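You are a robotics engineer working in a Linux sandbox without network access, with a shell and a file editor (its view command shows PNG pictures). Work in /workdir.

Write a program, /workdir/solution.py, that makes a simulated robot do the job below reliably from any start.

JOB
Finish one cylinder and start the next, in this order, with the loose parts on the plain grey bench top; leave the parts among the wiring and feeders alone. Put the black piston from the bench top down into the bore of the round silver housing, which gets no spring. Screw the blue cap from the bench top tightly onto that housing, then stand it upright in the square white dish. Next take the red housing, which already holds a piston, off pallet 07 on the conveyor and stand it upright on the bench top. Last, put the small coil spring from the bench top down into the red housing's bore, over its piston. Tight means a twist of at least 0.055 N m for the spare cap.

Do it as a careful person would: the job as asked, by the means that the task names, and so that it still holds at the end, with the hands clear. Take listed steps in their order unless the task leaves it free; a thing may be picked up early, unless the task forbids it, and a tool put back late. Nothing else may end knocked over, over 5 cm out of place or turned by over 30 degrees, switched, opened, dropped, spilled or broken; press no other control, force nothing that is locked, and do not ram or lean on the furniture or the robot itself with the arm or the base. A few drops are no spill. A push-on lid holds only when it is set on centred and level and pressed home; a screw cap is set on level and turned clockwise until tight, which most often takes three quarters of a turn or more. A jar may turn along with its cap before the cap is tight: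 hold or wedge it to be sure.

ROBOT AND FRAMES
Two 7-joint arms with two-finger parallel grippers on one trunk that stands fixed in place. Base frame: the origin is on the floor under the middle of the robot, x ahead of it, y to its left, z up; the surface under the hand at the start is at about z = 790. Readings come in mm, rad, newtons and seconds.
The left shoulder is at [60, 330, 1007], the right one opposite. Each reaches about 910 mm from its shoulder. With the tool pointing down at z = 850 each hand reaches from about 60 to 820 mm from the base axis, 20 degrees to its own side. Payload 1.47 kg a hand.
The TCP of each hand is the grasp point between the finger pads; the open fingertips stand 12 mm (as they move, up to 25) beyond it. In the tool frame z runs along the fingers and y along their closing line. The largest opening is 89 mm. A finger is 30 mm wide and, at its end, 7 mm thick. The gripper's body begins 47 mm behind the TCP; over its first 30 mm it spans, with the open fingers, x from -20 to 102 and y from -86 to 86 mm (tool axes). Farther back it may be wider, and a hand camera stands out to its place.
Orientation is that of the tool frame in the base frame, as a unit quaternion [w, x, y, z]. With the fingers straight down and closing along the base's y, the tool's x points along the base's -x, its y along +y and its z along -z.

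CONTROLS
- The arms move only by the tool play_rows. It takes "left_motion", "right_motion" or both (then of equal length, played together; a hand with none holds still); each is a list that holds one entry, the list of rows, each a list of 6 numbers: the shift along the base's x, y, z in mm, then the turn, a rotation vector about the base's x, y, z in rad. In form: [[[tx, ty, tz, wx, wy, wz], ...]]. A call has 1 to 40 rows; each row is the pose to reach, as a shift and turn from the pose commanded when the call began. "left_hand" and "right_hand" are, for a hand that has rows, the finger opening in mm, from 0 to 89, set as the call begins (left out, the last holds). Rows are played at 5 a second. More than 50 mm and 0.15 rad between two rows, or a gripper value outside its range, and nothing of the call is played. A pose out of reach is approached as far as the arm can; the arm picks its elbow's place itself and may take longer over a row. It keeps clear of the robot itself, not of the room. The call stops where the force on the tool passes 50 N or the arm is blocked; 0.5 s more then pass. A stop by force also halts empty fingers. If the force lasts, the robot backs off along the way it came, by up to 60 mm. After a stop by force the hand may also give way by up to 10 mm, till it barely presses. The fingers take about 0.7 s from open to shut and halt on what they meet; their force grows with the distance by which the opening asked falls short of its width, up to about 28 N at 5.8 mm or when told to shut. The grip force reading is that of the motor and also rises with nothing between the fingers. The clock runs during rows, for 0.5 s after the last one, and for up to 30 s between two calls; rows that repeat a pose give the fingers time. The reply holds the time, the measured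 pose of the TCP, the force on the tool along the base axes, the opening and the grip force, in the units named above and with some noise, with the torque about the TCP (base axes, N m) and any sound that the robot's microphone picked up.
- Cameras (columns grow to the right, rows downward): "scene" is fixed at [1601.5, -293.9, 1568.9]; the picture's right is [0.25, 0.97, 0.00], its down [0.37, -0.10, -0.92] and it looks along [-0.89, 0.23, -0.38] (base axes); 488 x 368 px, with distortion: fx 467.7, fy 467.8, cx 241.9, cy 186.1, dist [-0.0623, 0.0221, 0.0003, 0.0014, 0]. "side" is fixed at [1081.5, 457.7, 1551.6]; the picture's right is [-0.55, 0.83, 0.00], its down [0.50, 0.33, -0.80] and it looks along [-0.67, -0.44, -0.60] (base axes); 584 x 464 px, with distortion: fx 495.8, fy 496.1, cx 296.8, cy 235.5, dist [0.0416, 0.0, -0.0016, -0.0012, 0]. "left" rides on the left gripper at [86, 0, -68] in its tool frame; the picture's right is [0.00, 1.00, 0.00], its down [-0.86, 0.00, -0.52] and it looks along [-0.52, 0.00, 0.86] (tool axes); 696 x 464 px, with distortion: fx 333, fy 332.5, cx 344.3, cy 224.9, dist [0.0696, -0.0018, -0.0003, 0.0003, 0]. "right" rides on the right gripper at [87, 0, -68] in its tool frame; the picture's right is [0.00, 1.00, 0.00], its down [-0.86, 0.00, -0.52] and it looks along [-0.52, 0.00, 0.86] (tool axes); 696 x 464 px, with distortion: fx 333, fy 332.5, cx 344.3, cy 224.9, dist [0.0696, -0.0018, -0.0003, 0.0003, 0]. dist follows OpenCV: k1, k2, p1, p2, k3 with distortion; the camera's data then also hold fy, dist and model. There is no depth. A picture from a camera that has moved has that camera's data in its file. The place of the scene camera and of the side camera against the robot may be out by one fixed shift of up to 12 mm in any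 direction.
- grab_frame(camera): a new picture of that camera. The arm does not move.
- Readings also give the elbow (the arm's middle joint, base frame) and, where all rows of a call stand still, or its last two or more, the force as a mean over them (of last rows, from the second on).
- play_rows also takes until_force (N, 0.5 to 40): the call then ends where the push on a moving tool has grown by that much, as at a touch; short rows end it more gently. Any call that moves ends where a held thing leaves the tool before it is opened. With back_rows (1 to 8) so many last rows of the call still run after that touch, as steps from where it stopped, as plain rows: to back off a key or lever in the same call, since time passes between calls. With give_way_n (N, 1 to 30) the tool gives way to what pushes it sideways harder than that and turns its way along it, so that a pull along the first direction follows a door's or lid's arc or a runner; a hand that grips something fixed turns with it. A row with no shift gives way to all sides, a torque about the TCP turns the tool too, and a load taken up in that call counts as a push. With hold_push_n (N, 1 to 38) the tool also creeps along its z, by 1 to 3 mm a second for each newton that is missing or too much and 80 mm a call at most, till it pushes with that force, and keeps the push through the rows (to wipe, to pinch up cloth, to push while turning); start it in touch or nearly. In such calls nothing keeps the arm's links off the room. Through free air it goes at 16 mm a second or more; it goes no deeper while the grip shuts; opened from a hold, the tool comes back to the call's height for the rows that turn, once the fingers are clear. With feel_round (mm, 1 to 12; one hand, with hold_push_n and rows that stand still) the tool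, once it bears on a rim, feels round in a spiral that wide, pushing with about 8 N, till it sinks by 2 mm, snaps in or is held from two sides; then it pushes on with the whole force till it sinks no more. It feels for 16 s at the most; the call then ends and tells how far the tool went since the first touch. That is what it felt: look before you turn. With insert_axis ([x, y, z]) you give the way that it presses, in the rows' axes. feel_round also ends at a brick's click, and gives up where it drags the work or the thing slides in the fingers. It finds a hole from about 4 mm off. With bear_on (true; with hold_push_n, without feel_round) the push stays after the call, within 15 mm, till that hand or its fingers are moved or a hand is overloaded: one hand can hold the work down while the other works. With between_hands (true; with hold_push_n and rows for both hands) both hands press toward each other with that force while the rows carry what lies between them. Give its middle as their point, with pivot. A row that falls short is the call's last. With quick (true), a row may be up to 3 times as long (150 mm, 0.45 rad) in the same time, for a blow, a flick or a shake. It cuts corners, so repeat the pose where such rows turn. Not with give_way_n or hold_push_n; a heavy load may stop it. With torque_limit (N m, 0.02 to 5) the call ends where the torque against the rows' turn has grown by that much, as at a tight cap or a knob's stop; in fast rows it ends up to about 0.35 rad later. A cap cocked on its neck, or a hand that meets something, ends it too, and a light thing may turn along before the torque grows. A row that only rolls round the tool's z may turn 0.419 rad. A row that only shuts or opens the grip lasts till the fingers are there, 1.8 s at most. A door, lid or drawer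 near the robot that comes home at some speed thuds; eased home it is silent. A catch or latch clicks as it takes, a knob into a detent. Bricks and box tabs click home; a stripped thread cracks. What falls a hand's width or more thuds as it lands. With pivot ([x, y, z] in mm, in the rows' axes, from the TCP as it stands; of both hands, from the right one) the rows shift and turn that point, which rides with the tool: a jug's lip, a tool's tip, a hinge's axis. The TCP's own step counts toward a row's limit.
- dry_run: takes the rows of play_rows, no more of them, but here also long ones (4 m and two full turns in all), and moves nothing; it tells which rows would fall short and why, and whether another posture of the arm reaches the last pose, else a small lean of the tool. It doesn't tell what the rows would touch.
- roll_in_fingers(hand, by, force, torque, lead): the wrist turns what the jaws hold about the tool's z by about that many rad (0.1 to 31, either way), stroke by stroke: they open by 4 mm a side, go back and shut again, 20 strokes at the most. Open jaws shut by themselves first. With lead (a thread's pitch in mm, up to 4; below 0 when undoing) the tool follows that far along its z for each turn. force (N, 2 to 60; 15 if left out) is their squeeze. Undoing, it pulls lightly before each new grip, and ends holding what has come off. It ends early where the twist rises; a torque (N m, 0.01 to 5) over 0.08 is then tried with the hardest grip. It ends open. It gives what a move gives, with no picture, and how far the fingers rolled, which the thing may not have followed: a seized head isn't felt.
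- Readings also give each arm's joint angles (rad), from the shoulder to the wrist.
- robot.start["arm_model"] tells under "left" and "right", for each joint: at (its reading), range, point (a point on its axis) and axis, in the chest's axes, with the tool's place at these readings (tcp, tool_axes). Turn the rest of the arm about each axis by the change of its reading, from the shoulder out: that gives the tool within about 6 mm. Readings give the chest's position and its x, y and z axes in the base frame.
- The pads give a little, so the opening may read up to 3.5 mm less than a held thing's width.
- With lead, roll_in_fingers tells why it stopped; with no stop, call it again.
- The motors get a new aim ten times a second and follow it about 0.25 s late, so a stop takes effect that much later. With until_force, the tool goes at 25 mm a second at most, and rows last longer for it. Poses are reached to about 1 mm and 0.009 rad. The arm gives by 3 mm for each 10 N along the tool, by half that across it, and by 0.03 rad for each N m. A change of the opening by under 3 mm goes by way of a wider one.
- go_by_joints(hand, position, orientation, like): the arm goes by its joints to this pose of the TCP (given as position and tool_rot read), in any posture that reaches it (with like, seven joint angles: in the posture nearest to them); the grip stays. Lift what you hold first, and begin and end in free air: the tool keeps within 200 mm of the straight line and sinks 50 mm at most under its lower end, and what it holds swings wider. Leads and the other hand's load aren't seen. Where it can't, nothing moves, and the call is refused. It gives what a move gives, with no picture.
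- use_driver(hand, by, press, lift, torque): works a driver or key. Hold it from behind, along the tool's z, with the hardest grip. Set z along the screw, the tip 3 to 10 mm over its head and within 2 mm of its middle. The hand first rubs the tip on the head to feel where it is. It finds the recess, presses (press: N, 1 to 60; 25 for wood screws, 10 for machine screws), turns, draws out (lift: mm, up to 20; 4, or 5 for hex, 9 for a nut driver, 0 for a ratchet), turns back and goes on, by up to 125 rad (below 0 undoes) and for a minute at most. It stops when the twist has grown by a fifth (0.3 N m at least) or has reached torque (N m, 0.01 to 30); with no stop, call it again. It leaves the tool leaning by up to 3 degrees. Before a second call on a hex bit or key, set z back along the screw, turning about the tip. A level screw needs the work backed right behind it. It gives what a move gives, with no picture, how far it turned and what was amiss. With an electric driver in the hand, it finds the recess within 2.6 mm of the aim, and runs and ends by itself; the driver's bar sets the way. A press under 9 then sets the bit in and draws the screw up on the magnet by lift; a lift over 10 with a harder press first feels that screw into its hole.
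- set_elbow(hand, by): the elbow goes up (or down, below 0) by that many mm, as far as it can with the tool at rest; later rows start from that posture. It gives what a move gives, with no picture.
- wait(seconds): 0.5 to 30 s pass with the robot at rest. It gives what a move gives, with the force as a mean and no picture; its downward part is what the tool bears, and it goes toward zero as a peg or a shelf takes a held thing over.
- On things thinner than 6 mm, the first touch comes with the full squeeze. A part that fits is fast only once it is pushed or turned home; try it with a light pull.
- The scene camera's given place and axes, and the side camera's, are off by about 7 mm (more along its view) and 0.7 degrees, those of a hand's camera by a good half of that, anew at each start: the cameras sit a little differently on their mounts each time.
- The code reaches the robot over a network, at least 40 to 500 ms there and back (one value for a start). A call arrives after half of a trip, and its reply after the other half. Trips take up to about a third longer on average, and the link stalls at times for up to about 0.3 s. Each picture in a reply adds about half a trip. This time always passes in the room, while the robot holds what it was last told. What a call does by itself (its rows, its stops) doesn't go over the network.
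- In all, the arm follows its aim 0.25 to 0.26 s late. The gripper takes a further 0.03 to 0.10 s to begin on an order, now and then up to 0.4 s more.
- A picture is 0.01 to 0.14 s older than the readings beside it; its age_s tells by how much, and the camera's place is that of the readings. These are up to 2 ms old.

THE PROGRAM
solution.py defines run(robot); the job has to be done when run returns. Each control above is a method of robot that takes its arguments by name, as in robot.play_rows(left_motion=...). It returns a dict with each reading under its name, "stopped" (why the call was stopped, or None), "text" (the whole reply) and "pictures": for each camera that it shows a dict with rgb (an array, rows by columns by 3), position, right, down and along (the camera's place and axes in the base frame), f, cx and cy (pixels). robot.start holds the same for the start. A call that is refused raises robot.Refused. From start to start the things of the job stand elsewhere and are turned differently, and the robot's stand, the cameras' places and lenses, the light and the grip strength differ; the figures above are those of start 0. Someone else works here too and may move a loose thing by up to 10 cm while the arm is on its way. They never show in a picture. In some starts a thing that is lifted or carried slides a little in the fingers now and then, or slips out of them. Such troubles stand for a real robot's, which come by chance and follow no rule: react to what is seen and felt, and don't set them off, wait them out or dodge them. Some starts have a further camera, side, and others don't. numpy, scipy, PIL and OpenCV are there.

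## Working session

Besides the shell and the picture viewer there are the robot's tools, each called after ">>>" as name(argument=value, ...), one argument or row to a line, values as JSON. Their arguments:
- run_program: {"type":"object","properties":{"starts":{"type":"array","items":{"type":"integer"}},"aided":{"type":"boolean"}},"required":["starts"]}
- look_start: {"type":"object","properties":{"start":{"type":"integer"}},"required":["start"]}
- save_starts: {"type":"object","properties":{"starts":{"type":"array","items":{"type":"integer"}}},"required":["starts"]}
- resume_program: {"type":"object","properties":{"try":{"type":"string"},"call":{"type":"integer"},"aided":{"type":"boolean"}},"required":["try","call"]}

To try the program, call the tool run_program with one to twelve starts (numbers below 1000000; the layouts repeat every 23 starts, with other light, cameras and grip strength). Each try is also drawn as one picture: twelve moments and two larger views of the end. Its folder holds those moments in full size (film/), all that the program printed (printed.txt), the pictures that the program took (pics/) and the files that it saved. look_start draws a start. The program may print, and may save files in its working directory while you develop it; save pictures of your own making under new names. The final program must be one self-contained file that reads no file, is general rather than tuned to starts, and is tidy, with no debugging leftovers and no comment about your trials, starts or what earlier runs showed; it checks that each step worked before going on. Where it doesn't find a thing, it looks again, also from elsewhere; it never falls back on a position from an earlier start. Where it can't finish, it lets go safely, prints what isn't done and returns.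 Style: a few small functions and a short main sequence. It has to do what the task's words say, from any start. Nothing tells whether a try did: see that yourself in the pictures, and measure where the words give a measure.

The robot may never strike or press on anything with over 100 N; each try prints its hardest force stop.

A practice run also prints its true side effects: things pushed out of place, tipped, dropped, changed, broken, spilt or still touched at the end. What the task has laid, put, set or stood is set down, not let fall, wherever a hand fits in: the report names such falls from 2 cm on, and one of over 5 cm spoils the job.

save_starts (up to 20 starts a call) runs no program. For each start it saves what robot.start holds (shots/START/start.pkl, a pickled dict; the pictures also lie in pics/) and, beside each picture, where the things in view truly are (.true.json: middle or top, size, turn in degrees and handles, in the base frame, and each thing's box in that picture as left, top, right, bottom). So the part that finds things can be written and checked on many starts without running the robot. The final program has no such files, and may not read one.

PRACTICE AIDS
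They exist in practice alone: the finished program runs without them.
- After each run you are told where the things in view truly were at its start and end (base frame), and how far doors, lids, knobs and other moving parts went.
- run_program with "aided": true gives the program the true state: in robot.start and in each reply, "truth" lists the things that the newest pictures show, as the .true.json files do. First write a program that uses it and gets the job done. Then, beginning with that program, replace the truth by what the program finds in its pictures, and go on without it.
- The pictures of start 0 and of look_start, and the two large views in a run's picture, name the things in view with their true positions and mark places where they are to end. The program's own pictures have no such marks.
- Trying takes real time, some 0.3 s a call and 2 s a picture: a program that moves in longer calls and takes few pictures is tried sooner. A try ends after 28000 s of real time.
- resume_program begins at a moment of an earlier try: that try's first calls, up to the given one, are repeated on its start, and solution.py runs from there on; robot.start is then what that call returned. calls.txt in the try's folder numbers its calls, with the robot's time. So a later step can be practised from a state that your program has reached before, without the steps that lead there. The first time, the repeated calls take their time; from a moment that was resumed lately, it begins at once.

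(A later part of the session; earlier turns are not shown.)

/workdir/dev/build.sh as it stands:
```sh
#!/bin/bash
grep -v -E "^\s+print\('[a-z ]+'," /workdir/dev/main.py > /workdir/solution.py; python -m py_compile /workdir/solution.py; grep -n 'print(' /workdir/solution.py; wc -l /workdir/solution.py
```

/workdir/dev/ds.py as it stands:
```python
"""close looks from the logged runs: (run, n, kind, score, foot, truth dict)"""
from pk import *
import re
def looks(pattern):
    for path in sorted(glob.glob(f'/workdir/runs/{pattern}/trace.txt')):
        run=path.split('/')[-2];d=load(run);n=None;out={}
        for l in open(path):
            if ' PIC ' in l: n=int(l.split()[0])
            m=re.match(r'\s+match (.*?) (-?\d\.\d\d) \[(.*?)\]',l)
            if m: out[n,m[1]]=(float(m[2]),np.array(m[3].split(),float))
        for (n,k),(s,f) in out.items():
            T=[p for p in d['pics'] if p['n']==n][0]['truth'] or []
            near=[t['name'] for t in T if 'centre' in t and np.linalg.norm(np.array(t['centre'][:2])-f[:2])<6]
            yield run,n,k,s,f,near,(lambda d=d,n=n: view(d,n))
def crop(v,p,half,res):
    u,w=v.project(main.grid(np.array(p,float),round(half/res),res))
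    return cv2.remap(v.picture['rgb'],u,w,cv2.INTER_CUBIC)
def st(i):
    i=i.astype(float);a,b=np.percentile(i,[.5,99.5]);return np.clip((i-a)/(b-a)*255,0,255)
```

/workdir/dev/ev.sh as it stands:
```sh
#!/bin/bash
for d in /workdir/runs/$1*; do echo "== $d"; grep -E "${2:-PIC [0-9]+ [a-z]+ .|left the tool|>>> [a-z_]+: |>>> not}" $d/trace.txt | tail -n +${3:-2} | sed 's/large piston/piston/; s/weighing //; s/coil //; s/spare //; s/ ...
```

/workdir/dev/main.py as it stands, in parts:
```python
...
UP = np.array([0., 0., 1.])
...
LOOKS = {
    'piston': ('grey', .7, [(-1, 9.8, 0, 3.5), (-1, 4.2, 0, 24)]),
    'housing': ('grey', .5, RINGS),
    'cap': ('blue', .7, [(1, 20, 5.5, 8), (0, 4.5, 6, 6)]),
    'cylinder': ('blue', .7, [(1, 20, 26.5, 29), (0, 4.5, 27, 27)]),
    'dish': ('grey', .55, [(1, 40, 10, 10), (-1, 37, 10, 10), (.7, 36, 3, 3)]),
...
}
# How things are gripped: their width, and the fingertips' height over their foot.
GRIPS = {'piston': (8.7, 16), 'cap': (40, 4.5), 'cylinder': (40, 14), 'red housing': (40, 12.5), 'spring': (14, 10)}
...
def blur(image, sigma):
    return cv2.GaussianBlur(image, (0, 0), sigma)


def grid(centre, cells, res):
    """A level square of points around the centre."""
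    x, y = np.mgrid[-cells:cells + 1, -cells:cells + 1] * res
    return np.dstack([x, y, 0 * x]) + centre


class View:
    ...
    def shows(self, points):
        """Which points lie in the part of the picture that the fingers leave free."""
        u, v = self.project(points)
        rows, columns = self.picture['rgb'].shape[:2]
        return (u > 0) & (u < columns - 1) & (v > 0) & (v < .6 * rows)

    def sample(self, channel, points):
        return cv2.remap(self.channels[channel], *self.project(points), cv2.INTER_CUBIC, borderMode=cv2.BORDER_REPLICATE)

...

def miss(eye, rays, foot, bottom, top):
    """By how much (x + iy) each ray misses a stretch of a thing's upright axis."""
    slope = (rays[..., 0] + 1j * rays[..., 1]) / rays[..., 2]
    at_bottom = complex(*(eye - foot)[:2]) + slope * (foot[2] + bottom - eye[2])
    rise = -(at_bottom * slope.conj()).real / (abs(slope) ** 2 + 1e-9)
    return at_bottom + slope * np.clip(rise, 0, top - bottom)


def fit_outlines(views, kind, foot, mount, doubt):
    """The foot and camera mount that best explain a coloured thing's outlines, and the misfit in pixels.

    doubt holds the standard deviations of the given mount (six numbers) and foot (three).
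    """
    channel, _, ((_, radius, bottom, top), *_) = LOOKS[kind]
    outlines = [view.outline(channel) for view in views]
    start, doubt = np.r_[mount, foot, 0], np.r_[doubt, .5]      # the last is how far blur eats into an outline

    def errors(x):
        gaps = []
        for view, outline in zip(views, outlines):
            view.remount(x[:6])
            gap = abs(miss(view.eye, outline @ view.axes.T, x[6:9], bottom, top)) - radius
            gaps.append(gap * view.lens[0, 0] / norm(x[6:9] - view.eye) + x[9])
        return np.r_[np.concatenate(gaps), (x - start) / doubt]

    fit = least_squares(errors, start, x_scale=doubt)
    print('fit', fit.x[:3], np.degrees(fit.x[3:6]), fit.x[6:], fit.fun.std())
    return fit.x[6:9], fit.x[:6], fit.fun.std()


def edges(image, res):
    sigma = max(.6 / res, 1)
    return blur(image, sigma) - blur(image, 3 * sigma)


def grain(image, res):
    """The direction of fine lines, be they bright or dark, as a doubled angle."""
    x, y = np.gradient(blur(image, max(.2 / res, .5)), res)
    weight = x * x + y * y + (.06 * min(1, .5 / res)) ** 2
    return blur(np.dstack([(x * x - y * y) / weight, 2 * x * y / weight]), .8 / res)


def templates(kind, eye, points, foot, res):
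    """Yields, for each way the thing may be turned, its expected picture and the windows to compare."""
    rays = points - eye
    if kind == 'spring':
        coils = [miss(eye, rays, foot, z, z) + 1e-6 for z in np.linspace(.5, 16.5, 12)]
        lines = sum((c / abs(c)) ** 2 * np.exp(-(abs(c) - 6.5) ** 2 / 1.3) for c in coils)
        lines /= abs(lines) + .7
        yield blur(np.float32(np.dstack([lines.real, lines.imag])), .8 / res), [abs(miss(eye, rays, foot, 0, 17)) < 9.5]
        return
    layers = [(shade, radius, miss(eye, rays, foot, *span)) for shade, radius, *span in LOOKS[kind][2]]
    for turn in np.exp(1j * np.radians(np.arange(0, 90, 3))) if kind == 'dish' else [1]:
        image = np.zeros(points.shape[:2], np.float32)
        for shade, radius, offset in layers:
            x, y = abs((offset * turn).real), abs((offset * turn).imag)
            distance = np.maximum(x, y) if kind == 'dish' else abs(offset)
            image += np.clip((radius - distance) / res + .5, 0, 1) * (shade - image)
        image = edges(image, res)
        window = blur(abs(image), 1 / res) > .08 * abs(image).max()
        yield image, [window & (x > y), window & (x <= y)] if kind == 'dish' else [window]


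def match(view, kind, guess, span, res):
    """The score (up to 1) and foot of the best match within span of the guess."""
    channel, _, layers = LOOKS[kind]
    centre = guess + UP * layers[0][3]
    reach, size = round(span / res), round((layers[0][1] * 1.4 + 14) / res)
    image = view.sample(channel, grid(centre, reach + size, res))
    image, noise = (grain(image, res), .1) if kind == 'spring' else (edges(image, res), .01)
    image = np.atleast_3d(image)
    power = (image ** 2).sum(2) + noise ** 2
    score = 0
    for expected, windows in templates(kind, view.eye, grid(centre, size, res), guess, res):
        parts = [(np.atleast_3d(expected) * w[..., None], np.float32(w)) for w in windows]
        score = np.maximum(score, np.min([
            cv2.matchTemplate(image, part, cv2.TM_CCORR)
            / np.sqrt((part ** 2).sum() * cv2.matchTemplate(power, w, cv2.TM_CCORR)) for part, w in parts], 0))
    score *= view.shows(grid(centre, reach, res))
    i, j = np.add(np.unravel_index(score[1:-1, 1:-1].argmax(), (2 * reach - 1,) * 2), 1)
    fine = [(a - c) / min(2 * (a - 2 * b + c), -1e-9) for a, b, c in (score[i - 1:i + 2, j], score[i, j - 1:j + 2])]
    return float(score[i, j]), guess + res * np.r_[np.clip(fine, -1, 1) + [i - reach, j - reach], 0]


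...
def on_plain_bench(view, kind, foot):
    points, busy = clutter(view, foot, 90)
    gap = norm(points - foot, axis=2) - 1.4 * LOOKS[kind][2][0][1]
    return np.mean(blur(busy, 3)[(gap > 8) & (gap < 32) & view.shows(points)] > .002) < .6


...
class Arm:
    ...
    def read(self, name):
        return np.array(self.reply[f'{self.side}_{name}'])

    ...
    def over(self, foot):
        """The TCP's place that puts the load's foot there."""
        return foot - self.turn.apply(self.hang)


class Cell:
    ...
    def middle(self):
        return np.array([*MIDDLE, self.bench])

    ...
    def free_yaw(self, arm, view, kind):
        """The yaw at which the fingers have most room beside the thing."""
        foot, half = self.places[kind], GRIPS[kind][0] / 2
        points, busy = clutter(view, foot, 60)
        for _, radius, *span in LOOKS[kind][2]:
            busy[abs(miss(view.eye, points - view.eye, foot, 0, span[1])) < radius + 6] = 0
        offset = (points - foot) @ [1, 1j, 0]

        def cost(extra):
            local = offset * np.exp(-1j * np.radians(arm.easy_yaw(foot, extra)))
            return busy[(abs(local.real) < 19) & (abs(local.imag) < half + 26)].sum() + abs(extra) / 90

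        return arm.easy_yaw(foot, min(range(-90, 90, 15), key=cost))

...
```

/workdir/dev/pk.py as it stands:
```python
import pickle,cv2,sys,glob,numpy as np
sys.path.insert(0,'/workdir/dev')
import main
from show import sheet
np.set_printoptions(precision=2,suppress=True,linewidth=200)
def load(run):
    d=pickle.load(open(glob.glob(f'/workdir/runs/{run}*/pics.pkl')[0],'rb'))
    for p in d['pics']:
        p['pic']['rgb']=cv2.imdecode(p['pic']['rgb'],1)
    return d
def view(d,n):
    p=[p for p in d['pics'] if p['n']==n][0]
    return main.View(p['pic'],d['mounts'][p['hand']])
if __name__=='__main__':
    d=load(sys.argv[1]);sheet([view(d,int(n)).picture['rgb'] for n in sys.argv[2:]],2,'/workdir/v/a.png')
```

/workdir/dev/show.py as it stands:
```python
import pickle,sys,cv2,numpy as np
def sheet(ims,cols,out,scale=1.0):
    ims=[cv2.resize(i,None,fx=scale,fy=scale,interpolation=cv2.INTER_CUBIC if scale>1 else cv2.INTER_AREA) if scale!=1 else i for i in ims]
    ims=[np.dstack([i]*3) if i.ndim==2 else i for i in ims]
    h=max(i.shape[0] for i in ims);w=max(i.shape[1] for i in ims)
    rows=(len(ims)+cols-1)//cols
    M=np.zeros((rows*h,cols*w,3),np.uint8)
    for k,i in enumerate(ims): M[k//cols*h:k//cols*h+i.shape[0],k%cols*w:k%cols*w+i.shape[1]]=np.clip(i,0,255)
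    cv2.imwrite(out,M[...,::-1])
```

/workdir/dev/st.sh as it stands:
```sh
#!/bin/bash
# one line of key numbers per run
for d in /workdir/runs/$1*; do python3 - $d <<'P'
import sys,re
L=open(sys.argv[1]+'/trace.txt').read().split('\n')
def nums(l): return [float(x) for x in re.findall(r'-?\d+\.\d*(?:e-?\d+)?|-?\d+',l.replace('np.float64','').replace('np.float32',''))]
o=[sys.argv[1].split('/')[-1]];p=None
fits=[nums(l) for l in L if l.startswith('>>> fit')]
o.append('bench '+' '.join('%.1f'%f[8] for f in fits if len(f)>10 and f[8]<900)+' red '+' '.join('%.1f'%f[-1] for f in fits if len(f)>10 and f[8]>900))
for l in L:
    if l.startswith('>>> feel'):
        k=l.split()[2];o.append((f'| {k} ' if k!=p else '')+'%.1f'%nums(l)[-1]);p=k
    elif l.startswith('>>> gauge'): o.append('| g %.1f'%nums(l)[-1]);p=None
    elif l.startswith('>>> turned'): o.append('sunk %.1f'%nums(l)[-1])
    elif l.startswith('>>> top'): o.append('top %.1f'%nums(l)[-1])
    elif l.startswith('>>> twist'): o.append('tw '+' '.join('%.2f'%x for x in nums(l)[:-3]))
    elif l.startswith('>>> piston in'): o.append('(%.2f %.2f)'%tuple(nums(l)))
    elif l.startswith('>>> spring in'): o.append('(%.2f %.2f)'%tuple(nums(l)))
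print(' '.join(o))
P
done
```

>>> run_program(
  starts=[19,21,22,31,34,40,43],
  aided=true,
)

```text
start 19: the program ran to its end; ended at 325 s after 200 calls; force stops 0; side effects: none; picture: runs/026_start19/film.png
truly, at the start (base frame, mm): large piston middle [388.0, 176.0, 802.0], turned 52.0 degrees; housing silver top [470.0, 234.0, 793.0], turned -93.0 degrees; large-bore housing middle [470.0, 234.0, 802.0], turned -171.0 degrees; weighing dish top [548.0, 6.0, 793.0], turned -165.0 degrees; large-bore housing middle [742.0, 363.0, 973.0], turned -100.0 degrees; assembly bench top top [430.0, -400.0, 790.0], turned -90.0 degrees; coil spring middle [544.0, 114.0, 798.0], turned 175.0 degrees; housing red top [742.0, 363.0, 964.0], turned -90.0 degrees
truly, at the end (base frame, mm): large piston middle [548.0, 7.0, 808.0], turned -169.0 degrees; housing silver top [548.0, 7.0, 796.0], turned 40.0 degrees; large-bore housing middle [548.0, 7.0, 805.0], turned -38.0 degrees; weighing dish top [548.0, 6.0, 793.0], turned -165.0 degrees; large-bore housing middle [365.0, -51.0, 802.0], turned -146.0 degrees; assembly bench top top [430.0, -400.0, 790.0], turned -90.0 degrees; coil spring middle [365.0, -51.0, 805.0], turned 146.0 degrees; housing red top [365.0, -51.0, 793.0], turned -136.0 degrees
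truly, parts that move: gauge plunger slides from 0 (shut) to 55 (open) mm: -0 at the start, -0 to -0 on the way, -0 at the end; spring slide slides from 0 (shut) to 80 (open) mm: 0 at the start, 0 to 0 on the way, 0 at the end; conveyor clamp knob turns from 0 (shut) to 180 (open) degrees: 0 at the start, 0 to 0 on the way, 0 at the end; clamp link slides from -5 (shut) to 5 (open) mm: 0 at the start, 0 to 0 on the way, 0 at the end; plate clamp knob turns from 0 (shut) to 180 (open) degrees: 0 at the start, 0 to 0 on the way, 0 at the end; near limit switch slides from 0 (shut) to 4 (open) mm: -0 at the start, -0 to -0 on the way, -0 at the end

start 21: the program ran to its end; ended at 392 s after 222 calls; force stops 0; side effects: none; picture: runs/026_start21/film.png
truly, at the start (base frame, mm): large piston middle [248.0, -120.0, 802.0], turned -90.0 degrees; housing silver top [354.0, -158.0, 793.0], turned -173.0 degrees; large-bore housing middle [354.0, -158.0, 802.0], turned 109.0 degrees; weighing dish top [555.0, -221.0, 793.0], turned -150.0 degrees; large-bore housing middle [742.0, 313.0, 973.0], turned -100.0 degrees; assembly bench top top [430.0, -450.0, 790.0], turned -90.0 degrees; coil spring middle [283.0, 76.0, 798.0], turned 115.0 degrees; housing red top [742.0, 313.0, 964.0], turned -90.0 degrees; spare cap middle [400.0, -70.0, 794.0], turned -90.0 degrees
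truly, at the end (base frame, mm): large piston middle [556.0, -219.0, 808.0], turned 82.0 degrees; housing silver top [556.0, -220.0, 796.0], turned -69.0 degrees; large-bore housing middle [556.0, -220.0, 805.0], turned -147.0 degrees; weighing dish top [555.0, -221.0, 793.0], turned -150.0 degrees; large-bore housing middle [416.0, -6.0, 802.0], turned -142.0 degrees; assembly bench top top [430.0, -450.0, 790.0], turned -90.0 degrees; housing red top [416.0, -6.0, 793.0], turned -132.0 degrees; small piston middle [460.0, -207.0, 802.0], turned -90.0 degrees
truly, parts that move: gauge plunger slides from 0 (shut) to 55 (open) mm: -0 at the start, -0 to -0 on the way, -0 at the end; spring slide slides from 0 (shut) to 80 (open) mm: 0 at the start, 0 to 0 on the way, 0 at the end; conveyor clamp knob turns from 0 (shut) to 180 (open) degrees: 0 at the start, 0 to 0 on the way, 0 at the end; clamp link slides from -5 (shut) to 5 (open) mm: 0 at the start, 0 to 0 on the way, 0 at the end; plate clamp knob turns from 0 (shut) to 180 (open) degrees: 0 at the start, 0 to 0 on the way, 0 at the end; near limit switch slides from 0 (shut) to 4 (open) mm: -0 at the start, -0 to -0 on the way, -0 at the end

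start 22: the program ran to its end; ended at 367 s after 215 calls; force stops 0; side effects: none; picture: runs/026_start22/film.png
truly, at the start (base frame, mm): large piston middle [437.0, 92.0, 802.0], turned -115.0 degrees; housing silver top [366.0, -18.0, 793.0], turned 3.0 degrees; large-bore housing middle [366.0, -18.0, 802.0], turned -75.0 degrees; weighing dish top [517.0, 66.0, 793.0], turned 15.0 degrees; large-bore housing middle [792.0, 363.0, 973.0], turned -100.0 degrees; assembly bench top top [480.0, -400.0, 790.0], turned -90.0 degrees; coil spring middle [529.0, 200.0, 798.0], turned -160.0 degrees; housing red top [792.0, 363.0, 964.0], turned -90.0 degrees; near limit switch middle [650.0, 398.0, 939.0], slid to -0.0 (shut 0.0, open 4.0)
truly, at the end (base frame, mm): large piston middle [518.0, 66.0, 808.0], turned 136.0 degrees; housing silver top [518.0, 66.0, 796.0], turned -174.0 degrees; large-bore housing middle [518.0, 66.0, 805.0], turned 108.0 degrees; weighing dish top [517.0, 66.0, 793.0], turned 15.0 degrees; large-bore housing middle [407.0, -26.0, 802.0], turned -146.0 degrees; assembly bench top top [480.0, -400.0, 790.0], turned -90.0 degrees; coil spring middle [407.0, -26.0, 805.0], turned -126.0 degrees; housing red top [407.0, -26.0, 793.0], turned -136.0 degrees; near limit switch middle [650.0, 398.0, 939.0], slid to -0.0 (shut 0.0, open 4.0)
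truly, parts that move: near limit switch slides from 0 (shut) to 4 (open) mm: -0 at the start, -0 to -0 on the way, -0 at the end; gauge plunger slides from 0 (shut) to 55 (open) mm: -0 at the start, -0 to -0 on the way, -0 at the end; conveyor clamp knob turns from 0 (shut) to 180 (open) degrees: 0 at the start, 0 to 0 on the way, 0 at the end; clamp link slides from -5 (shut) to 5 (open) mm: 0 at the start, 0 to 0 on the way, 0 at the end; plate clamp knob turns from 0 (shut) to 180 (open) degrees: 0 at the start, 0 to 0 on the way, 0 at the end

start 31: the program ran to its end; ended at 535 s after 255 calls; force stops 0; side effects: none; picture: runs/026_start31/film.png
truly, at the start (base frame, mm): large piston middle [249.0, 62.0, 802.0], turned -63.0 degrees; housing silver top [297.0, -184.0, 793.0], turned 68.0 degrees; large-bore housing middle [297.0, -184.0, 802.0], turned -10.0 degrees; weighing dish top [564.0, -354.0, 793.0], turned -103.0 degrees; large-bore housing middle [742.0, 313.0, 973.0], turned -100.0 degrees; assembly bench top top [430.0, -450.0, 790.0], turned -90.0 degrees; coil spring middle [302.0, -131.0, 798.0], turned 94.0 degrees; housing red top [742.0, 313.0, 964.0], turned -90.0 degrees; spare cap middle [400.0, -70.0, 794.0], turned -90.0 degrees
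truly, at the end (base frame, mm): large piston middle [564.0, -354.0, 808.0], turned 10.0 degrees; housing silver top [564.0, -354.0, 796.0], turned 146.0 degrees; large-bore housing middle [564.0, -354.0, 805.0], turned 68.0 degrees; weighing dish top [564.0, -354.0, 793.0], turned -103.0 degrees; large-bore housing middle [415.0, -7.0, 802.0], turned -147.0 degrees; assembly bench top top [430.0, -450.0, 790.0], turned -90.0 degrees; coil spring middle [416.0, -7.0, 805.0], turned 115.0 degrees; housing red top [415.0, -7.0, 793.0], turned -137.0 degrees; small piston middle [460.0, -247.0, 802.0], turned -90.0 degrees; spare cap middle [564.0, -354.0, 818.0], turned -84.0 degrees
truly, parts that move: gauge plunger slides from 0 (shut) to 55 (open) mm: -0 at the start, -0 to -0 on the way, -0 at the end; spring slide slides from 0 (shut) to 80 (open) mm: 0 at the start, 0 to 0 on the way, 0 at the end; belt switch turns from -45 (shut) to 45 (open) degrees: 0 at the start, 0 to 0 on the way, 0 at the end; conveyor clamp knob turns from 0 (shut) to 180 (open) degrees: 0 at the start, 0 to 0 on the way, 0 at the end; clamp link slides from -5 (shut) to 5 (open) mm: 0 at the start, 0 to 0 on the way, 0 at the end; plate clamp knob turns from 0 (shut) to 180 (open) degrees: 0 at the start, 0 to 0 on the way, 0 at the end; near limit switch slides from 0 (shut) to 4 (open) mm: -0 at the start, -0 to -0 on the way, -0 at the end
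insert_piston: the piston slipped out of the fingers
screw_cap_on: the cap slipped out of the fingers
fill_dish: the cylinder slipped out of the fingers

start 34: the program ran to its end; ended at 337 s after 201 calls; force stops 0; side effects: none; picture: runs/026_start34/film.png
truly, at the start (base frame, mm): large piston middle [248.0, 246.0, 802.0], turned 140.0 degrees; housing silver top [572.0, -51.0, 793.0], turned 155.0 degrees; large-bore housing middle [572.0, -51.0, 802.0], turned 77.0 degrees; weighing dish top [480.0, 212.0, 793.0], turned -65.0 degrees; large-bore housing middle [742.0, 413.0, 973.0], turned -100.0 degrees; assembly bench top top [430.0, -350.0, 790.0], turned -90.0 degrees; coil spring middle [274.0, -20.0, 798.0], turned 60.0 degrees; housing red top [742.0, 413.0, 964.0], turned -90.0 degrees; weighing dish middle [480.0, 212.0, 795.0], turned -65.0 degrees
truly, at the end (base frame, mm): large piston middle [482.0, 210.0, 808.0], turned -12.0 degrees; housing silver top [481.0, 210.0, 796.0], turned 116.0 degrees; large-bore housing middle [481.0, 210.0, 805.0], turned 38.0 degrees; weighing dish top [480.0, 212.0, 793.0], turned -65.0 degrees; large-bore housing middle [439.0, 12.0, 802.0], turned -150.0 degrees; assembly bench top top [430.0, -350.0, 790.0], turned -90.0 degrees; coil spring middle [438.0, 12.0, 805.0], turned 81.0 degrees; housing red top [439.0, 12.0, 793.0], turned -140.0 degrees; spare cap middle [481.0, 210.0, 818.0], turned 123.0 degrees; weighing dish middle [480.0, 212.0, 795.0], turned -65.0 degrees
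truly, parts that move: gauge plunger slides from 0 (shut) to 55 (open) mm: -0 at the start, -0 to -0 on the way, -0 at the end; spring slide slides from 0 (shut) to 80 (open) mm: 0 at the start, 0 to 0 on the way, 0 at the end; conveyor clamp knob turns from 0 (shut) to 180 (open) degrees: 0 at the start, 0 to 0 on the way, 0 at the end; clamp link slides from -5 (shut) to 5 (open) mm: 0 at the start, 0 to 0 on the way, 0 at the end; plate clamp knob turns from 0 (shut) to 180 (open) degrees: 0 at the start, 0 to 0 on the way, 0 at the end; near limit switch slides from 0 (shut) to 4 (open) mm: -0 at the start, -0 to -0 on the way, -0 at the end

start 40: the program ran to its end; ended at 356 s after 204 calls; force stops 0; side effects: none; picture: runs/026_start40/film.png
truly, at the start (base frame, mm): large piston middle [346.0, 47.0, 802.0], turned 142.0 degrees; housing silver top [489.0, 218.0, 793.0], turned 122.0 degrees; large-bore housing middle [489.0, 218.0, 802.0], turned 44.0 degrees; weighing dish top [385.0, -136.0, 793.0], turned -110.0 degrees; large-bore housing middle [742.0, 413.0, 973.0], turned -100.0 degrees; assembly bench top top [430.0, -350.0, 790.0], turned -90.0 degrees; coil spring middle [615.0, 203.0, 798.0], turned 153.0 degrees; housing red top [742.0, 413.0, 964.0], turned -90.0 degrees
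truly, at the end (base frame, mm): large piston middle [385.0, -136.0, 808.0], turned -37.0 degrees; housing silver top [386.0, -136.0, 796.0], turned -8.0 degrees; large-bore housing middle [386.0, -136.0, 805.0], turned -86.0 degrees; weighing dish top [385.0, -136.0, 793.0], turned -110.0 degrees; large-bore housing middle [429.0, 0.0, 802.0], turned -150.0 degrees; assembly bench top top [430.0, -350.0, 790.0], turned -90.0 degrees; coil spring middle [429.0, -1.0, 805.0], turned 59.0 degrees; housing red top [429.0, 0.0, 793.0], turned -140.0 degrees; near limit switch middle [600.0, 448.0, 939.0], slid to -0.0 (shut 0.0, open 4.0); spare cap middle [386.0, -136.0, 818.0], turned 179.0 degrees
truly, parts that move: near limit switch slides from 0 (shut) to 4 (open) mm: -0 at the start, -0 to -0 on the way, -0 at the end; gauge plunger slides from 0 (shut) to 55 (open) mm: -0 at the start, -0 to -0 on the way, -0 at the end; spring slide slides from 0 (shut) to 80 (open) mm: 0 at the start, 0 to 0 on the way, 0 at the end; conveyor clamp knob turns from 0 (shut) to 180 (open) degrees: 0 at the start, 0 to 0 on the way, 0 at the end; clamp link slides from -5 (shut) to 5 (open) mm: 0 at the start, 0 to 0 on the way, 0 at the end; plate clamp knob turns from 0 (shut) to 180 (open) degrees: 0 at the start, 0 to 0 on the way, 0 at the end

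start 43: the program ran to its end; ended at 336 s after 196 calls; force stops 0; side effects: none; picture: runs/026_start43/film.png
truly, at the start (base frame, mm): large piston middle [227.0, 116.0, 802.0], turned 53.0 degrees; housing silver top [215.0, 47.0, 793.0], turned 3.0 degrees; large-bore housing middle [215.0, 47.0, 802.0], turned -75.0 degrees; weighing dish top [486.0, -207.0, 793.0], turned -152.0 degrees; large-bore housing middle [692.0, 363.0, 973.0], turned -100.0 degrees; assembly bench top top [380.0, -400.0, 790.0], turned -90.0 degrees; coil spring middle [395.0, 73.0, 798.0], turned 167.0 degrees; housing red top [692.0, 363.0, 964.0], turned -90.0 degrees; small piston middle [410.0, -178.0, 802.0], turned -90.0 degrees
truly, at the end (base frame, mm): large piston middle [487.0, -208.0, 808.0], turned 121.0 degrees; housing silver top [487.0, -208.0, 796.0], turned 87.0 degrees; large-bore housing middle [487.0, -208.0, 805.0], turned 9.0 degrees; weighing dish top [486.0, -207.0, 793.0], turned -152.0 degrees; large-bore housing middle [386.0, -42.0, 802.0], turned -146.0 degrees; assembly bench top top [380.0, -400.0, 790.0], turned -90.0 degrees; coil spring middle [386.0, -42.0, 805.0], turned 153.0 degrees; housing red top [386.0, -42.0, 793.0], turned -136.0 degrees; spare cap middle [487.0, -208.0, 818.0], turned -76.0 degrees; small piston middle [410.0, -178.0, 802.0], turned -90.0 degrees
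truly, parts that move: gauge plunger slides from 0 (shut) to 55 (open) mm: -0 at the start, -0 to -0 on the way, -0 at the end; spring slide slides from 0 (shut) to 80 (open) mm: 0 at the start, 0 to 0 on the way, 0 at the end; conveyor clamp knob turns from 0 (shut) to 180 (open) degrees: 0 at the start, 0 to 0 on the way, 0 at the end; clamp link slides from -5 (shut) to 5 (open) mm: 0 at the start, 0 to 0 on the way, 0 at the end; plate clamp knob turns from 0 (shut) to 180 (open) degrees: 0 at the start, 0 to 0 on the way, 0 at the end; near limit switch slides from 0 (shut) to 4 (open) mm: -0 at the start, -0 to -0 on the way, -0 at the end
```

```bash
cd /workdir; dev/st.sh 026; dev/ev.sh 026_start31; dev/ev.sh 026_start21 | tail -3;  grep -h "inhand" runs/02[46]_*/trace.txt | awk '{$1="";$2="";print}' | sort | grep -E '[ \[]-?[2-9]\.|tilt [2-9]' | paste - - - | cut -c1-170
```

```text
026_start19 bench 789.0 789.9 789.1 790.2 red 1.0 1.0 (0.53 0.95) | piston -1.4 -12.6 (0.16 0.94) | g 0.0 | cap -3.5 sunk 4.1 top 0.1 tw 0.09 0.11 0.09 (0.91 0.68) | spring -9.8 (0.85 -0.05)
026_start21 bench 788.8 789.9 788.8 789.9 red 1.0 1.1 (0.57 0.98) | piston -14.2 (0.15 0.87) | g -0.2 | cap -2.7 sunk 4.4 top 0.5 tw 0.08 0.08 0.08 0.10 0.08 0.07 top 0.5 tw 0.14 0.12 0.13 (0.92 0.62) | spring -9.7 (0.79 -0.09)
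026_start22 bench 788.4 790.1 789.1 790.1 red 1.0 1.1 (0.67 0.95) | piston -13.4 (0.19 0.95) | g -0.2 | cap -2.0 -1.0 -3.3 sunk 3.8 top 0.3 tw 0.11 0.12 0.09 (0.91 0.63) | spring -8.7 (0.87 -0.15)
026_start31 bench 788.8 789.9 788.8 790.0 red 1.0 1.1 (0.64 0.96) (0.62 0.97) | piston -12.5 (0.17 0.91) | g 0.0 | cap -3.4 sunk 3.9 top 0.4 tw 0.11 0.12 0.07 0.11 0.12 (0.88 0.65) | spring -8.7 (0.71 -0.05)
026_start34 bench 788.8 790.1 789.1 790.1 red 1.1 1.1 (0.42 0.97) | piston -13.0 (0.16 0.97) | g -0.4 | cap -2.9 sunk 3.9 top 0.3 tw 0.09 0.10 0.10 (0.90 0.69) | spring -0.3 -9.3 (0.81 -0.11)
026_start40 bench 789.1 789.9 789.0 790.1 red 1.1 1.1 (0.45 0.98) | piston -14.2 (0.16 0.93) | g 1.2 | cap -3.2 sunk 4.1 top 0.2 tw 0.10 0.15 0.12 (0.91 0.64) | spring -9.9 (0.78 -0.13)
026_start43 bench 789.0 789.9 788.3 790.0 red 1.0 1.0 (0.63 0.96) | piston -13.0 (0.16 0.95) | g -0.3 | cap -3.1 sunk 3.7 top 0.4 tw 0.05 0.10 0.11 (0.91 0.64) | spring -9.2 (0.86 -0.07)
== /workdir/runs/026_start31
52 PIC 18 left housing:[ 361 -124 802]t0
70 140.7 r [304.1 -42.4 874.9] g 0.4 q7 -2.257 LEFT TOOL
>>> insert_piston: the piston slipped out of the fingers
73 PIC 23 left piston:[273 17 802]t0
91 PIC 28 left piston:[394 -79 846]t0
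100 PIC 29 left piston:[ 361 -123 805]t0
108 218.2 l [401.2 -70.8 854.3] g 0.1 q7 -2.016 LEFT TOOL
>>> screw_cap_on: the cap slipped out of the fingers
113 PIC 31 right cap:[396 -78 794]t0
125 PIC 33 left cap:[393 -79 837]t0
137 PIC 34 left cap:[ 361 -125 815]t0
151 307.0 l [ 362.2 -129.1 844.7] g 19.9 q7 -2.248 LEFT TOOL
155 PIC 35 left piston:[ 360 -128 805]t0 housing:[ 360 -128 802]t0 cap:[ 360 -128 815]t0
168 346.8 r [ 360.4 -128.5 872.5] g 0.0 q7 -2.398 LEFT TOOL
>>> fill_dish: the cylinder slipped out of the fingers
171 PIC 38 left piston:[ 350 -134 805]t0 housing:[ 350 -134 802]t0 cap:[ 350 -134 815]t0
188 PIC 43 right piston:[ 552 -381 888]t0 housing:[ 552 -381 886]t0 cap:[ 552 -381 899]t0
195 PIC 44 right piston:[ 564 -354 808]t0 housing:[ 564 -354 805]t0 cap:[ 564 -354 818]t0
217 PIC 49 left red:[363 53 933]t2
225 PIC 50 right red:[415 -7 802]t0
245 PIC 56 left spring:[438 43 843]t0
254 PIC 57 right spring:[416 -7 805]t0
188 PIC 37 right red:[416 -6 802]t0
211 PIC 44 right spring:[436 -58 842]t0
221 PIC 45 right spring:[415 -7 805]t0
  red housing [-0.2 0. 2. ] tilt 0	  red housing [-0.3 -0.2 3. ] tilt 1	  red housing [-0.7 0.1 2.3] tilt 0
  red housing [-0.9 0.3 2. ] tilt 0	  red housing [-0.9 0.6 2.2] tilt 0	  red housing [-1.7 0.5 4.9] tilt 5
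  red housing [-3.4 -0.3 6.5] tilt 2		
```

>>> run_program(
  starts=[18],
  aided=true,
)

```text
start 18: the program ran to its end; ended at 862 s after 496 calls; force stops 0; side effects: none; picture: runs/027_start18/film.png
truly, at the start (base frame, mm): large piston middle [499.0, -48.0, 802.0], turned 10.0 degrees; housing silver top [384.0, -199.0, 793.0], turned 127.0 degrees; large-bore housing middle [384.0, -199.0, 802.0], turned 49.0 degrees; weighing dish top [595.0, 96.0, 793.0], turned 126.0 degrees; large-bore housing middle [792.0, 363.0, 973.0], turned -100.0 degrees; assembly bench top top [480.0, -400.0, 790.0], turned -90.0 degrees; coil spring middle [522.0, 1.0, 798.0], turned -118.0 degrees; housing red top [792.0, 363.0, 964.0], turned -90.0 degrees; spare cap middle [450.0, -20.0, 794.0], turned -90.0 degrees
truly, at the end (base frame, mm): large piston middle [596.0, 98.0, 808.0], turned 169.0 degrees; housing silver top [596.0, 97.0, 796.0], turned -48.0 degrees; large-bore housing middle [596.0, 97.0, 805.0], turned -126.0 degrees; weighing dish top [595.0, 96.0, 793.0], turned 126.0 degrees; large-bore housing middle [420.0, -12.0, 802.0], turned -146.0 degrees; assembly bench top top [480.0, -400.0, 790.0], turned -90.0 degrees; coil spring middle [538.0, -4.0, 797.0], turned -105.0 degrees; housing red top [420.0, -12.0, 793.0], turned -136.0 degrees
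truly, parts that move: conveyor clamp knob turns from 0 (shut) to 180 (open) degrees: 0 at the start, 0 to 0 on the way, 0 at the end; clamp link slides from -5 (shut) to 5 (open) mm: 0 at the start, 0 to 0 on the way, 0 at the end; plate clamp knob turns from 0 (shut) to 180 (open) degrees: 0 at the start, 0 to 0 on the way, 0 at the end; near limit switch slides from 0 (shut) to 4 (open) mm: -0 at the start, -0 to -0 on the way, -0 at the end; spring slide slides from 0 (shut) to 80 (open) mm: 0 at the start, 0 to 0 on the way, 0 at the end; gauge plunger slides from 0 (shut) to 55 (open) mm: -0 at the start, -0 to -0 on the way, -0 at the end
insert_spring: the spring slipped out of the fingers
insert_spring: the spring cannot be found
insert_spring: the spring cannot be found
insert_spring: the spring cannot be found
insert_spring: the spring cannot be found
Not done: insert_spring
```

```bash
cd /workdir; dev/ev.sh 027 | tail -12; grep -B7 -m1 'spring slipped' runs/027_start18/trace.txt | cut -c1-130; grep -A60 -m1 'spring slipped' runs/027_start18/trace.txt | grep -E 'PIC|ident' | cut -c1-100 | head -24
```

```text
112 173.1 r [ 385.9 -199.6 844.7] g 19.6 q7 -0.913 LEFT TOOL
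116 PIC 26 right piston:[ 388 -201 805]t0 housing:[ 389 -201 802]t0 cap:[ 389 -201 815]t0
131 PIC 29 left piston:[596 127 891]t0 housing:[596 126 888]t0 cap:[596 126 901]t0
138 PIC 30 left piston:[596 98 808]t0 housing:[596 97 805]t0 cap:[596 97 818]t0
160 PIC 35 left red:[363 53 938]t0
168 PIC 36 right red:[420 -12 802]t0
>>> insert_spring: the spring slipped out of the fingers
197 PIC 44 right spring:[538 -4 797]t90
>>> insert_spring: the spring cannot be found
>>> insert_spring: the spring cannot be found
>>> insert_spring: the spring cannot be found
>>> insert_spring: the spring cannot be found
186 311.0 l [521.7   1.3 849.6] F [0.  0.  1.2] Tz 0.03 g 29.6 q7 -1.74   
187 315.0 l [521.6   1.  824.1] F [ 0.7  0.8 -0.4] Tz 0.0 g 29.6 q7 -1.719 {'until_force': 5}  
188 315.9 l [521.6   0.9 824.4] F [-0.5  0.1  0.3] Tz -0.02 g 29.6 q7 -1.719   
189 316.7 l [522.2   0.4 824.6] F [ 0.6  0.6 -0.7] Tz -0.01 g 29.6 q7 -1.721   
190 317.6 l [522.2   0.5 825.8] F [-0.7 -0.4 -0.2] Tz -0.01 g 29.6 q7 -1.721   
191 318.8 l [522.3   0.5 825.9] F [1.2 0.1 0.5] Tz 0.01 g 14.3 q7 -1.721 {'left_hand': 0.0}  
192 320.1 l [522.5   0.3 868.8] F [-0.1 -0.1  0. ] Tz 0.01 g 6.8 q7 -1.747   
>>> insert_spring: the spring slipped out of the fingers
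197 PIC 44 right coil spring:[538  -4 797]t90
>>> identify red housing 0.85 [420.09 -12.6    0.  ]
199 PIC 45 right 
>>> identify spring 0.61 [ 509.55 -219.87    0.  ]
201 PIC 46 right 
203 PIC 47 right 
>>> identify spring 0.55 [ 509.95 -219.17    0.  ]
205 PIC 48 right 
>>> identify spring 0.05 [ 368.42 -186.06    0.  ]
207 PIC 49 right 
>>> identify spring 0.29 [536.07  -1.72   0.  ]
209 PIC 50 right 
>>> identify spring 0.43 [319.49 215.02   0.  ]
211 PIC 51 right 
>>> identify spring 0.02 [508.35 -62.71   0.  ]
214 PIC 52 left 
>>> identify spring 0.46 [550.54 214.48   0.  ]
217 PIC 53 right 
219 PIC 54 right 
221 PIC 55 right 
223 PIC 56 right 
225 PIC 57 right 
228 PIC 58 left 
230 PIC 59 left 
```

```bash
cd /workdir/dev; python pk.py 027_start18 207 199
```

```text
(no output)
```

View /workdir/v/a.png

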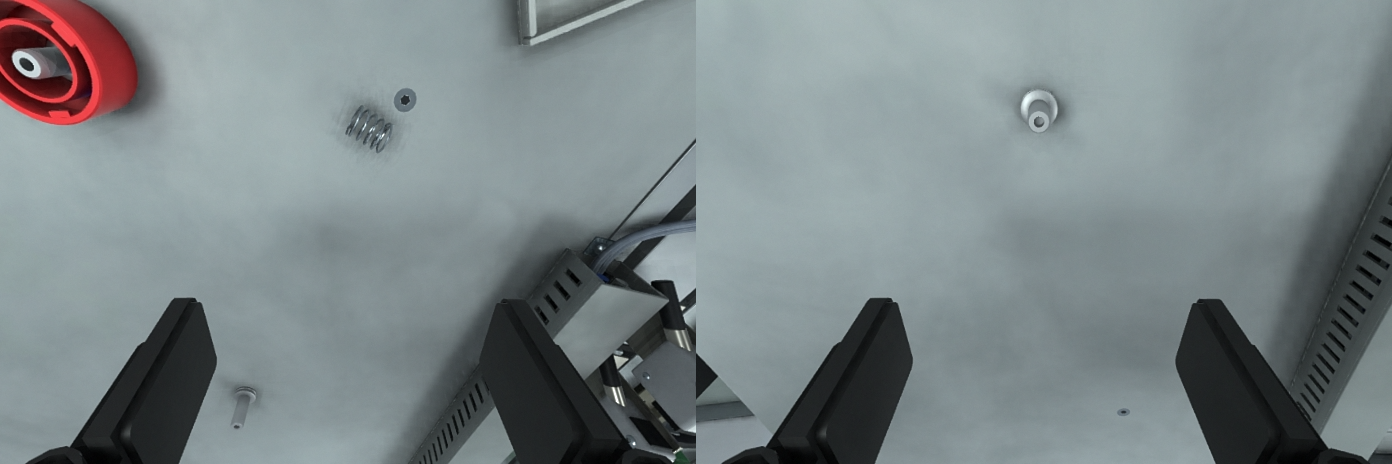

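```bash
cd /workdir; cat > dev/ed.py <<'E'
class Ed:
    def __init__(e,path='/workdir/dev/main.py'): e.path=path;e.s=open(path).read()
    def rep(e,a,b):
        assert e.s.count(a)==1,(e.s.count(a),a)
        e.s=e.s.replace(a,b)
    def between(e,a,b,new):
        i=e.s.index(a);j=e.s.index(b,i) if b else len(e.s)
        e.s=e.s[:i]+new+e.s[j:]
    def save(e): open(e.path,'w').write(e.s)
E
cp dev/main.py dev/main_v2.py; cd dev; python - <<'E'
from ed import Ed
e=Ed()
e.rep("# How things are gripped:","""# How far the axis of a thing leans when it has fallen over. Its foot is then the point under its middle.
LEANS = {'piston': 105, 'spring': 90}
# How things are gripped:""")
e.between("def miss(","def fit_outlines",'''def miss(eye, rays, bottom, top):
    """By how much (x + iy) each ray misses a stretch of a thing's axis, all in that thing's frame."""
    slope = (rays[..., 0] + 1j * rays[..., 1]) / (rays[..., 2] + 1e-9)
    at_bottom = complex(*eye[:2]) + slope * (bottom - eye[2])
    rise = -(at_bottom * slope.conj()).real / (abs(slope) ** 2 + 1e-9)
    return at_bottom + slope * np.clip(rise, 0, top - bottom)


''')
e.rep("miss(view.eye, outline @ view.axes.T, x[6:9], bottom, top)","miss(view.eye - x[6:9], outline @ view.axes.T, bottom, top)")
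e.rep("miss(view.eye, points - view.eye, foot, 0, span[1])","miss(view.eye - foot, points - view.eye, 0, span[1])")
e.between("def templates(","def match(",'''def coil_templates(eye, rays, res, heading):
    """The expected grain of the spring and the window to compare."""
    if heading is None:
        coils = [miss(eye, rays, z, z) + 1e-6 for z in np.linspace(.5, 16.5, 12)]
        lines = sum((c / abs(c)) ** 2 * np.exp(-(abs(c) - 6.5) ** 2 / 1.3) for c in coils)
        lines, window = lines / (abs(lines) + .7), abs(miss(eye, rays, 0, 17)) < 9.5
    else:
        lines = np.exp(2j * np.radians(heading)) * (abs(miss(eye, rays, 0, 17)) < 6.5)
        window = abs(miss(eye, rays, -4, 21)) < 10
    yield blur(np.float32(np.dstack([lines.real, lines.imag])), .8 / res), [window]


def solid_templates(kind, eye, rays, res):
    """The expected edges of a thing and the windows to compare; for the square dish, at each turn."""
    layers = [(shade, radius, miss(eye, rays, *span)) for shade, radius, *span in LOOKS[kind][2]]
    for turn in np.exp(1j * np.radians(np.arange(0, 90, 3))) if kind == 'dish' else [1]:
        image = np.zeros(rays.shape[:2], np.float32)
        for shade, radius, offset in layers:
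            x, y = abs((offset * turn).real), abs((offset * turn).imag)
            distance = np.maximum(x, y) if kind == 'dish' else abs(offset)
            image += np.clip((radius - distance) / res + .5, 0, 1) * (shade - image)
        image = edges(image, res)
        window = blur(abs(image), 1 / res) > .08 * abs(image).max()
        yield image, [window & (x > y), window & (x <= y)] if kind == 'dish' else [window]


def templates(kind, eye, points, foot, res, heading):
    eye, rays = eye - foot, points - eye
    if heading is not None:
        axes = Rotation.from_euler('ZY', [heading, LEANS[kind]], degrees=True).as_matrix()
        eye, rays = (eye - 7 * UP) @ axes + LOOKS[kind][2][-1][3] / 2 * UP, rays @ axes
    return coil_templates(eye, rays, res, heading) if kind == 'spring' else solid_templates(kind, eye, rays, res)


''')
e.rep('''def match(view, kind, guess, span, res):
    """The score (up to 1) and foot of the best match within span of the guess."""''','''def match(view, kind, guess, span, res, heading=None):
    """The score (up to 1) and foot of the best match within span of the guess: upright, or lying at a heading."""''')
e.rep("grid(centre, size, res), guess, res):","grid(centre, size, res), guess, res, heading):")
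e.save()
E
cat > t9.py <<'E'
from ds import *
import time
d=load('027_start18');b=d['bench'];T=np.array([538,-4,b])
for p in d['pics']:
    if 197<=p['n']<300:
        v=view(d,p['n'])
        if v.shows(T):
            t0=time.time()
            r=max((main.match(v,'spring',T,10,.8,h)[0],h) for h in range(0,180,10))
            r2=max((main.match(v,'spring',T,4,.3,h)[0],h) for h in range(0,180,5))
            print(p['n'],round(np.linalg.norm(v.eye-T)),'up %.2f'%main.match(v,'spring',T,10,.8)[0],'lying %.2f %d'%r,'fine %.2f %d'%r2,(main.match(v,'spring',T,4,.3,r2[1])[1]-T)[:2],round(time.time()-t0,1))
print([t for t in d['pics'][49]['truth'] if 'spring' in t['name']])
E
python t9.py
```

```text
197 201 up 0.64 lying 0.27 160 fine 0.29 155 [ 3.83 -2.89] 0.9
207 161 up 0.47 lying 0.36 160 fine 0.66 165 [-0.61 -1.22] 0.9
211 163 up 0.46 lying 0.38 20 fine 0.55 165 [ 3.9 -2.8] 1.0
221 335 up 0.30 lying 0.47 130 fine 0.00 175 [-3.6 -3.6] 1.3
223 295 up 0.21 lying 0.46 150 fine 0.71 155 [-0.82  1.84] 1.2
225 272 up 0.08 lying 0.37 150 fine 0.00 175 [-3.6 -3.6] 1.2
232 322 up 0.05 lying 0.42 50 fine 0.00 175 [-3.6 -3.6] 0.8
234 279 up 0.45 lying 0.33 40 fine 0.47 20 [ 2.06 -0.86] 0.9
236 255 up 0.35 lying 0.44 160 fine 0.68 175 [-1.43 -0.66] 0.9
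247 156 up 0.45 lying 0.42 170 fine 0.63 165 [-0.94 -1.38] 0.9
253 428 up 0.26 lying 0.39 150 fine 0.51 150 [-2.83  3.9 ] 0.9
258 361 up 0.44 lying 0.34 60 fine 0.32 15 [2.7  1.61] 0.9
267 156 up 0.42 lying 0.35 160 fine 0.67 165 [-2.16 -0.61] 0.9
275 204 up 0.60 lying 0.24 160 fine 0.30 160 [-1.88 -0.86] 1.0
289 156 up 0.41 lying 0.39 170 fine 0.60 165 [-0.78 -0.9 ] 0.9
299 403 up 0.27 lying 0.56 130 fine 0.64 135 [-1.48  3.9 ] 1.0
[{'name': 'coil spring', 'centre': [538.0, -4.0, 797.0], 'size': [14.0, 14.0, 17.0], 'yaw': -105.0, 'tilt': 90, 'foot_top_z': [790.0, 805.0]}]
```

```bash
cd /workdir/dev; cat > t9.py <<'E'
from ds import *
import time
d=load('027_start18');b=d['bench'];T=np.array([538,-4,b])
ns=[p['n'] for p in d['pics']]
def sight(views,res,H):
    found=[]
    for v in views:
        for tile in main.grid([*v.eye[:2],b],6,70).reshape(-1,3):
            if v.shows(main.grid(tile,2,19)).any():
                s,f=max((main.match(v,'spring',tile,38,res,h) for h in H),key=lambda x:x[0])
                if s>.36 and main.on_plain_bench(v,'spring',f): found.append((s,f))
    pl=[]
    for s,f in sorted(found,key=lambda x:-x[0]):
        if all(np.linalg.norm(f-o)>20 for _,o in pl): pl.append((s,f))
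    return ' '.join(('*' if np.linalg.norm(f-T)<12 else '')+'%.2f'%s for s,f in pl[:16])
for grp in ([n for n in ns if 217<=n<=236],[n for n in ns if 253<=n<=263]):
    vs=[view(d,n) for n in grp];print(grp,[round(v.eye[2]-b) for v in vs])
    for res,H in ((.8,[None]),(.5,range(0,180,30))):
        t0=time.time();print(res,sight(vs,res,H),round(time.time()-t0))
E
python t9.py
```

```text
[217, 219, 221, 223, 225, 228, 230, 232, 234, 236] [209, 208, 208, 208, 207, 210, 210, 211, 210, 210]
0.8 0.58 0.52 0.49 *0.48 0.38 5
0.5 0.77 0.75 0.73 0.72 0.66 *0.66 0.66 0.65 0.65 0.64 0.57 0.56 0.54 0.53 0.51 0.51 44
[253, 256, 258, 261, 263] [319, 323, 319, 155, 155]
0.8 0.62 0.53 0.47 *0.46 0.46 0.37 3
0.5 0.73 0.73 0.71 0.69 0.68 0.65 0.63 0.60 0.58 0.58 0.57 0.51 *0.48 0.47 0.47 0.46 33
```

```bash
cd /workdir/dev; cat > t9.py <<'E'
from ds import *
d=load('027_start18');b=d['bench'];T=np.array([538,-4,b]);ims=[]
def show(g):
    h=np.uint8((np.degrees(np.arctan2(g[...,1],g[...,0]))%360)/2);v=np.uint8(np.clip(np.hypot(g[...,0],g[...,1]),0,1)*255)
    return cv2.cvtColor(np.dstack([h,v*0+255,v]),cv2.COLOR_HSV2RGB)
rows=[[],[],[]]
for n in (207,247,267,289,197):
    v=view(d,n);P=main.grid(T+17*main.UP,60,.3)
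    rows[0].append(st(crop(v,T+17*main.UP,18,.3)));rows[1].append(show(main.grain(v.sample('grey',P),.3)))
    rows[2].append(show(next(main.templates('spring',v.eye,P,T,.3,165))[0]))
sheet(sum(rows,[]),5,'/workdir/v/a.png',2)
E
python t9.py
```

```text
(no output)
```

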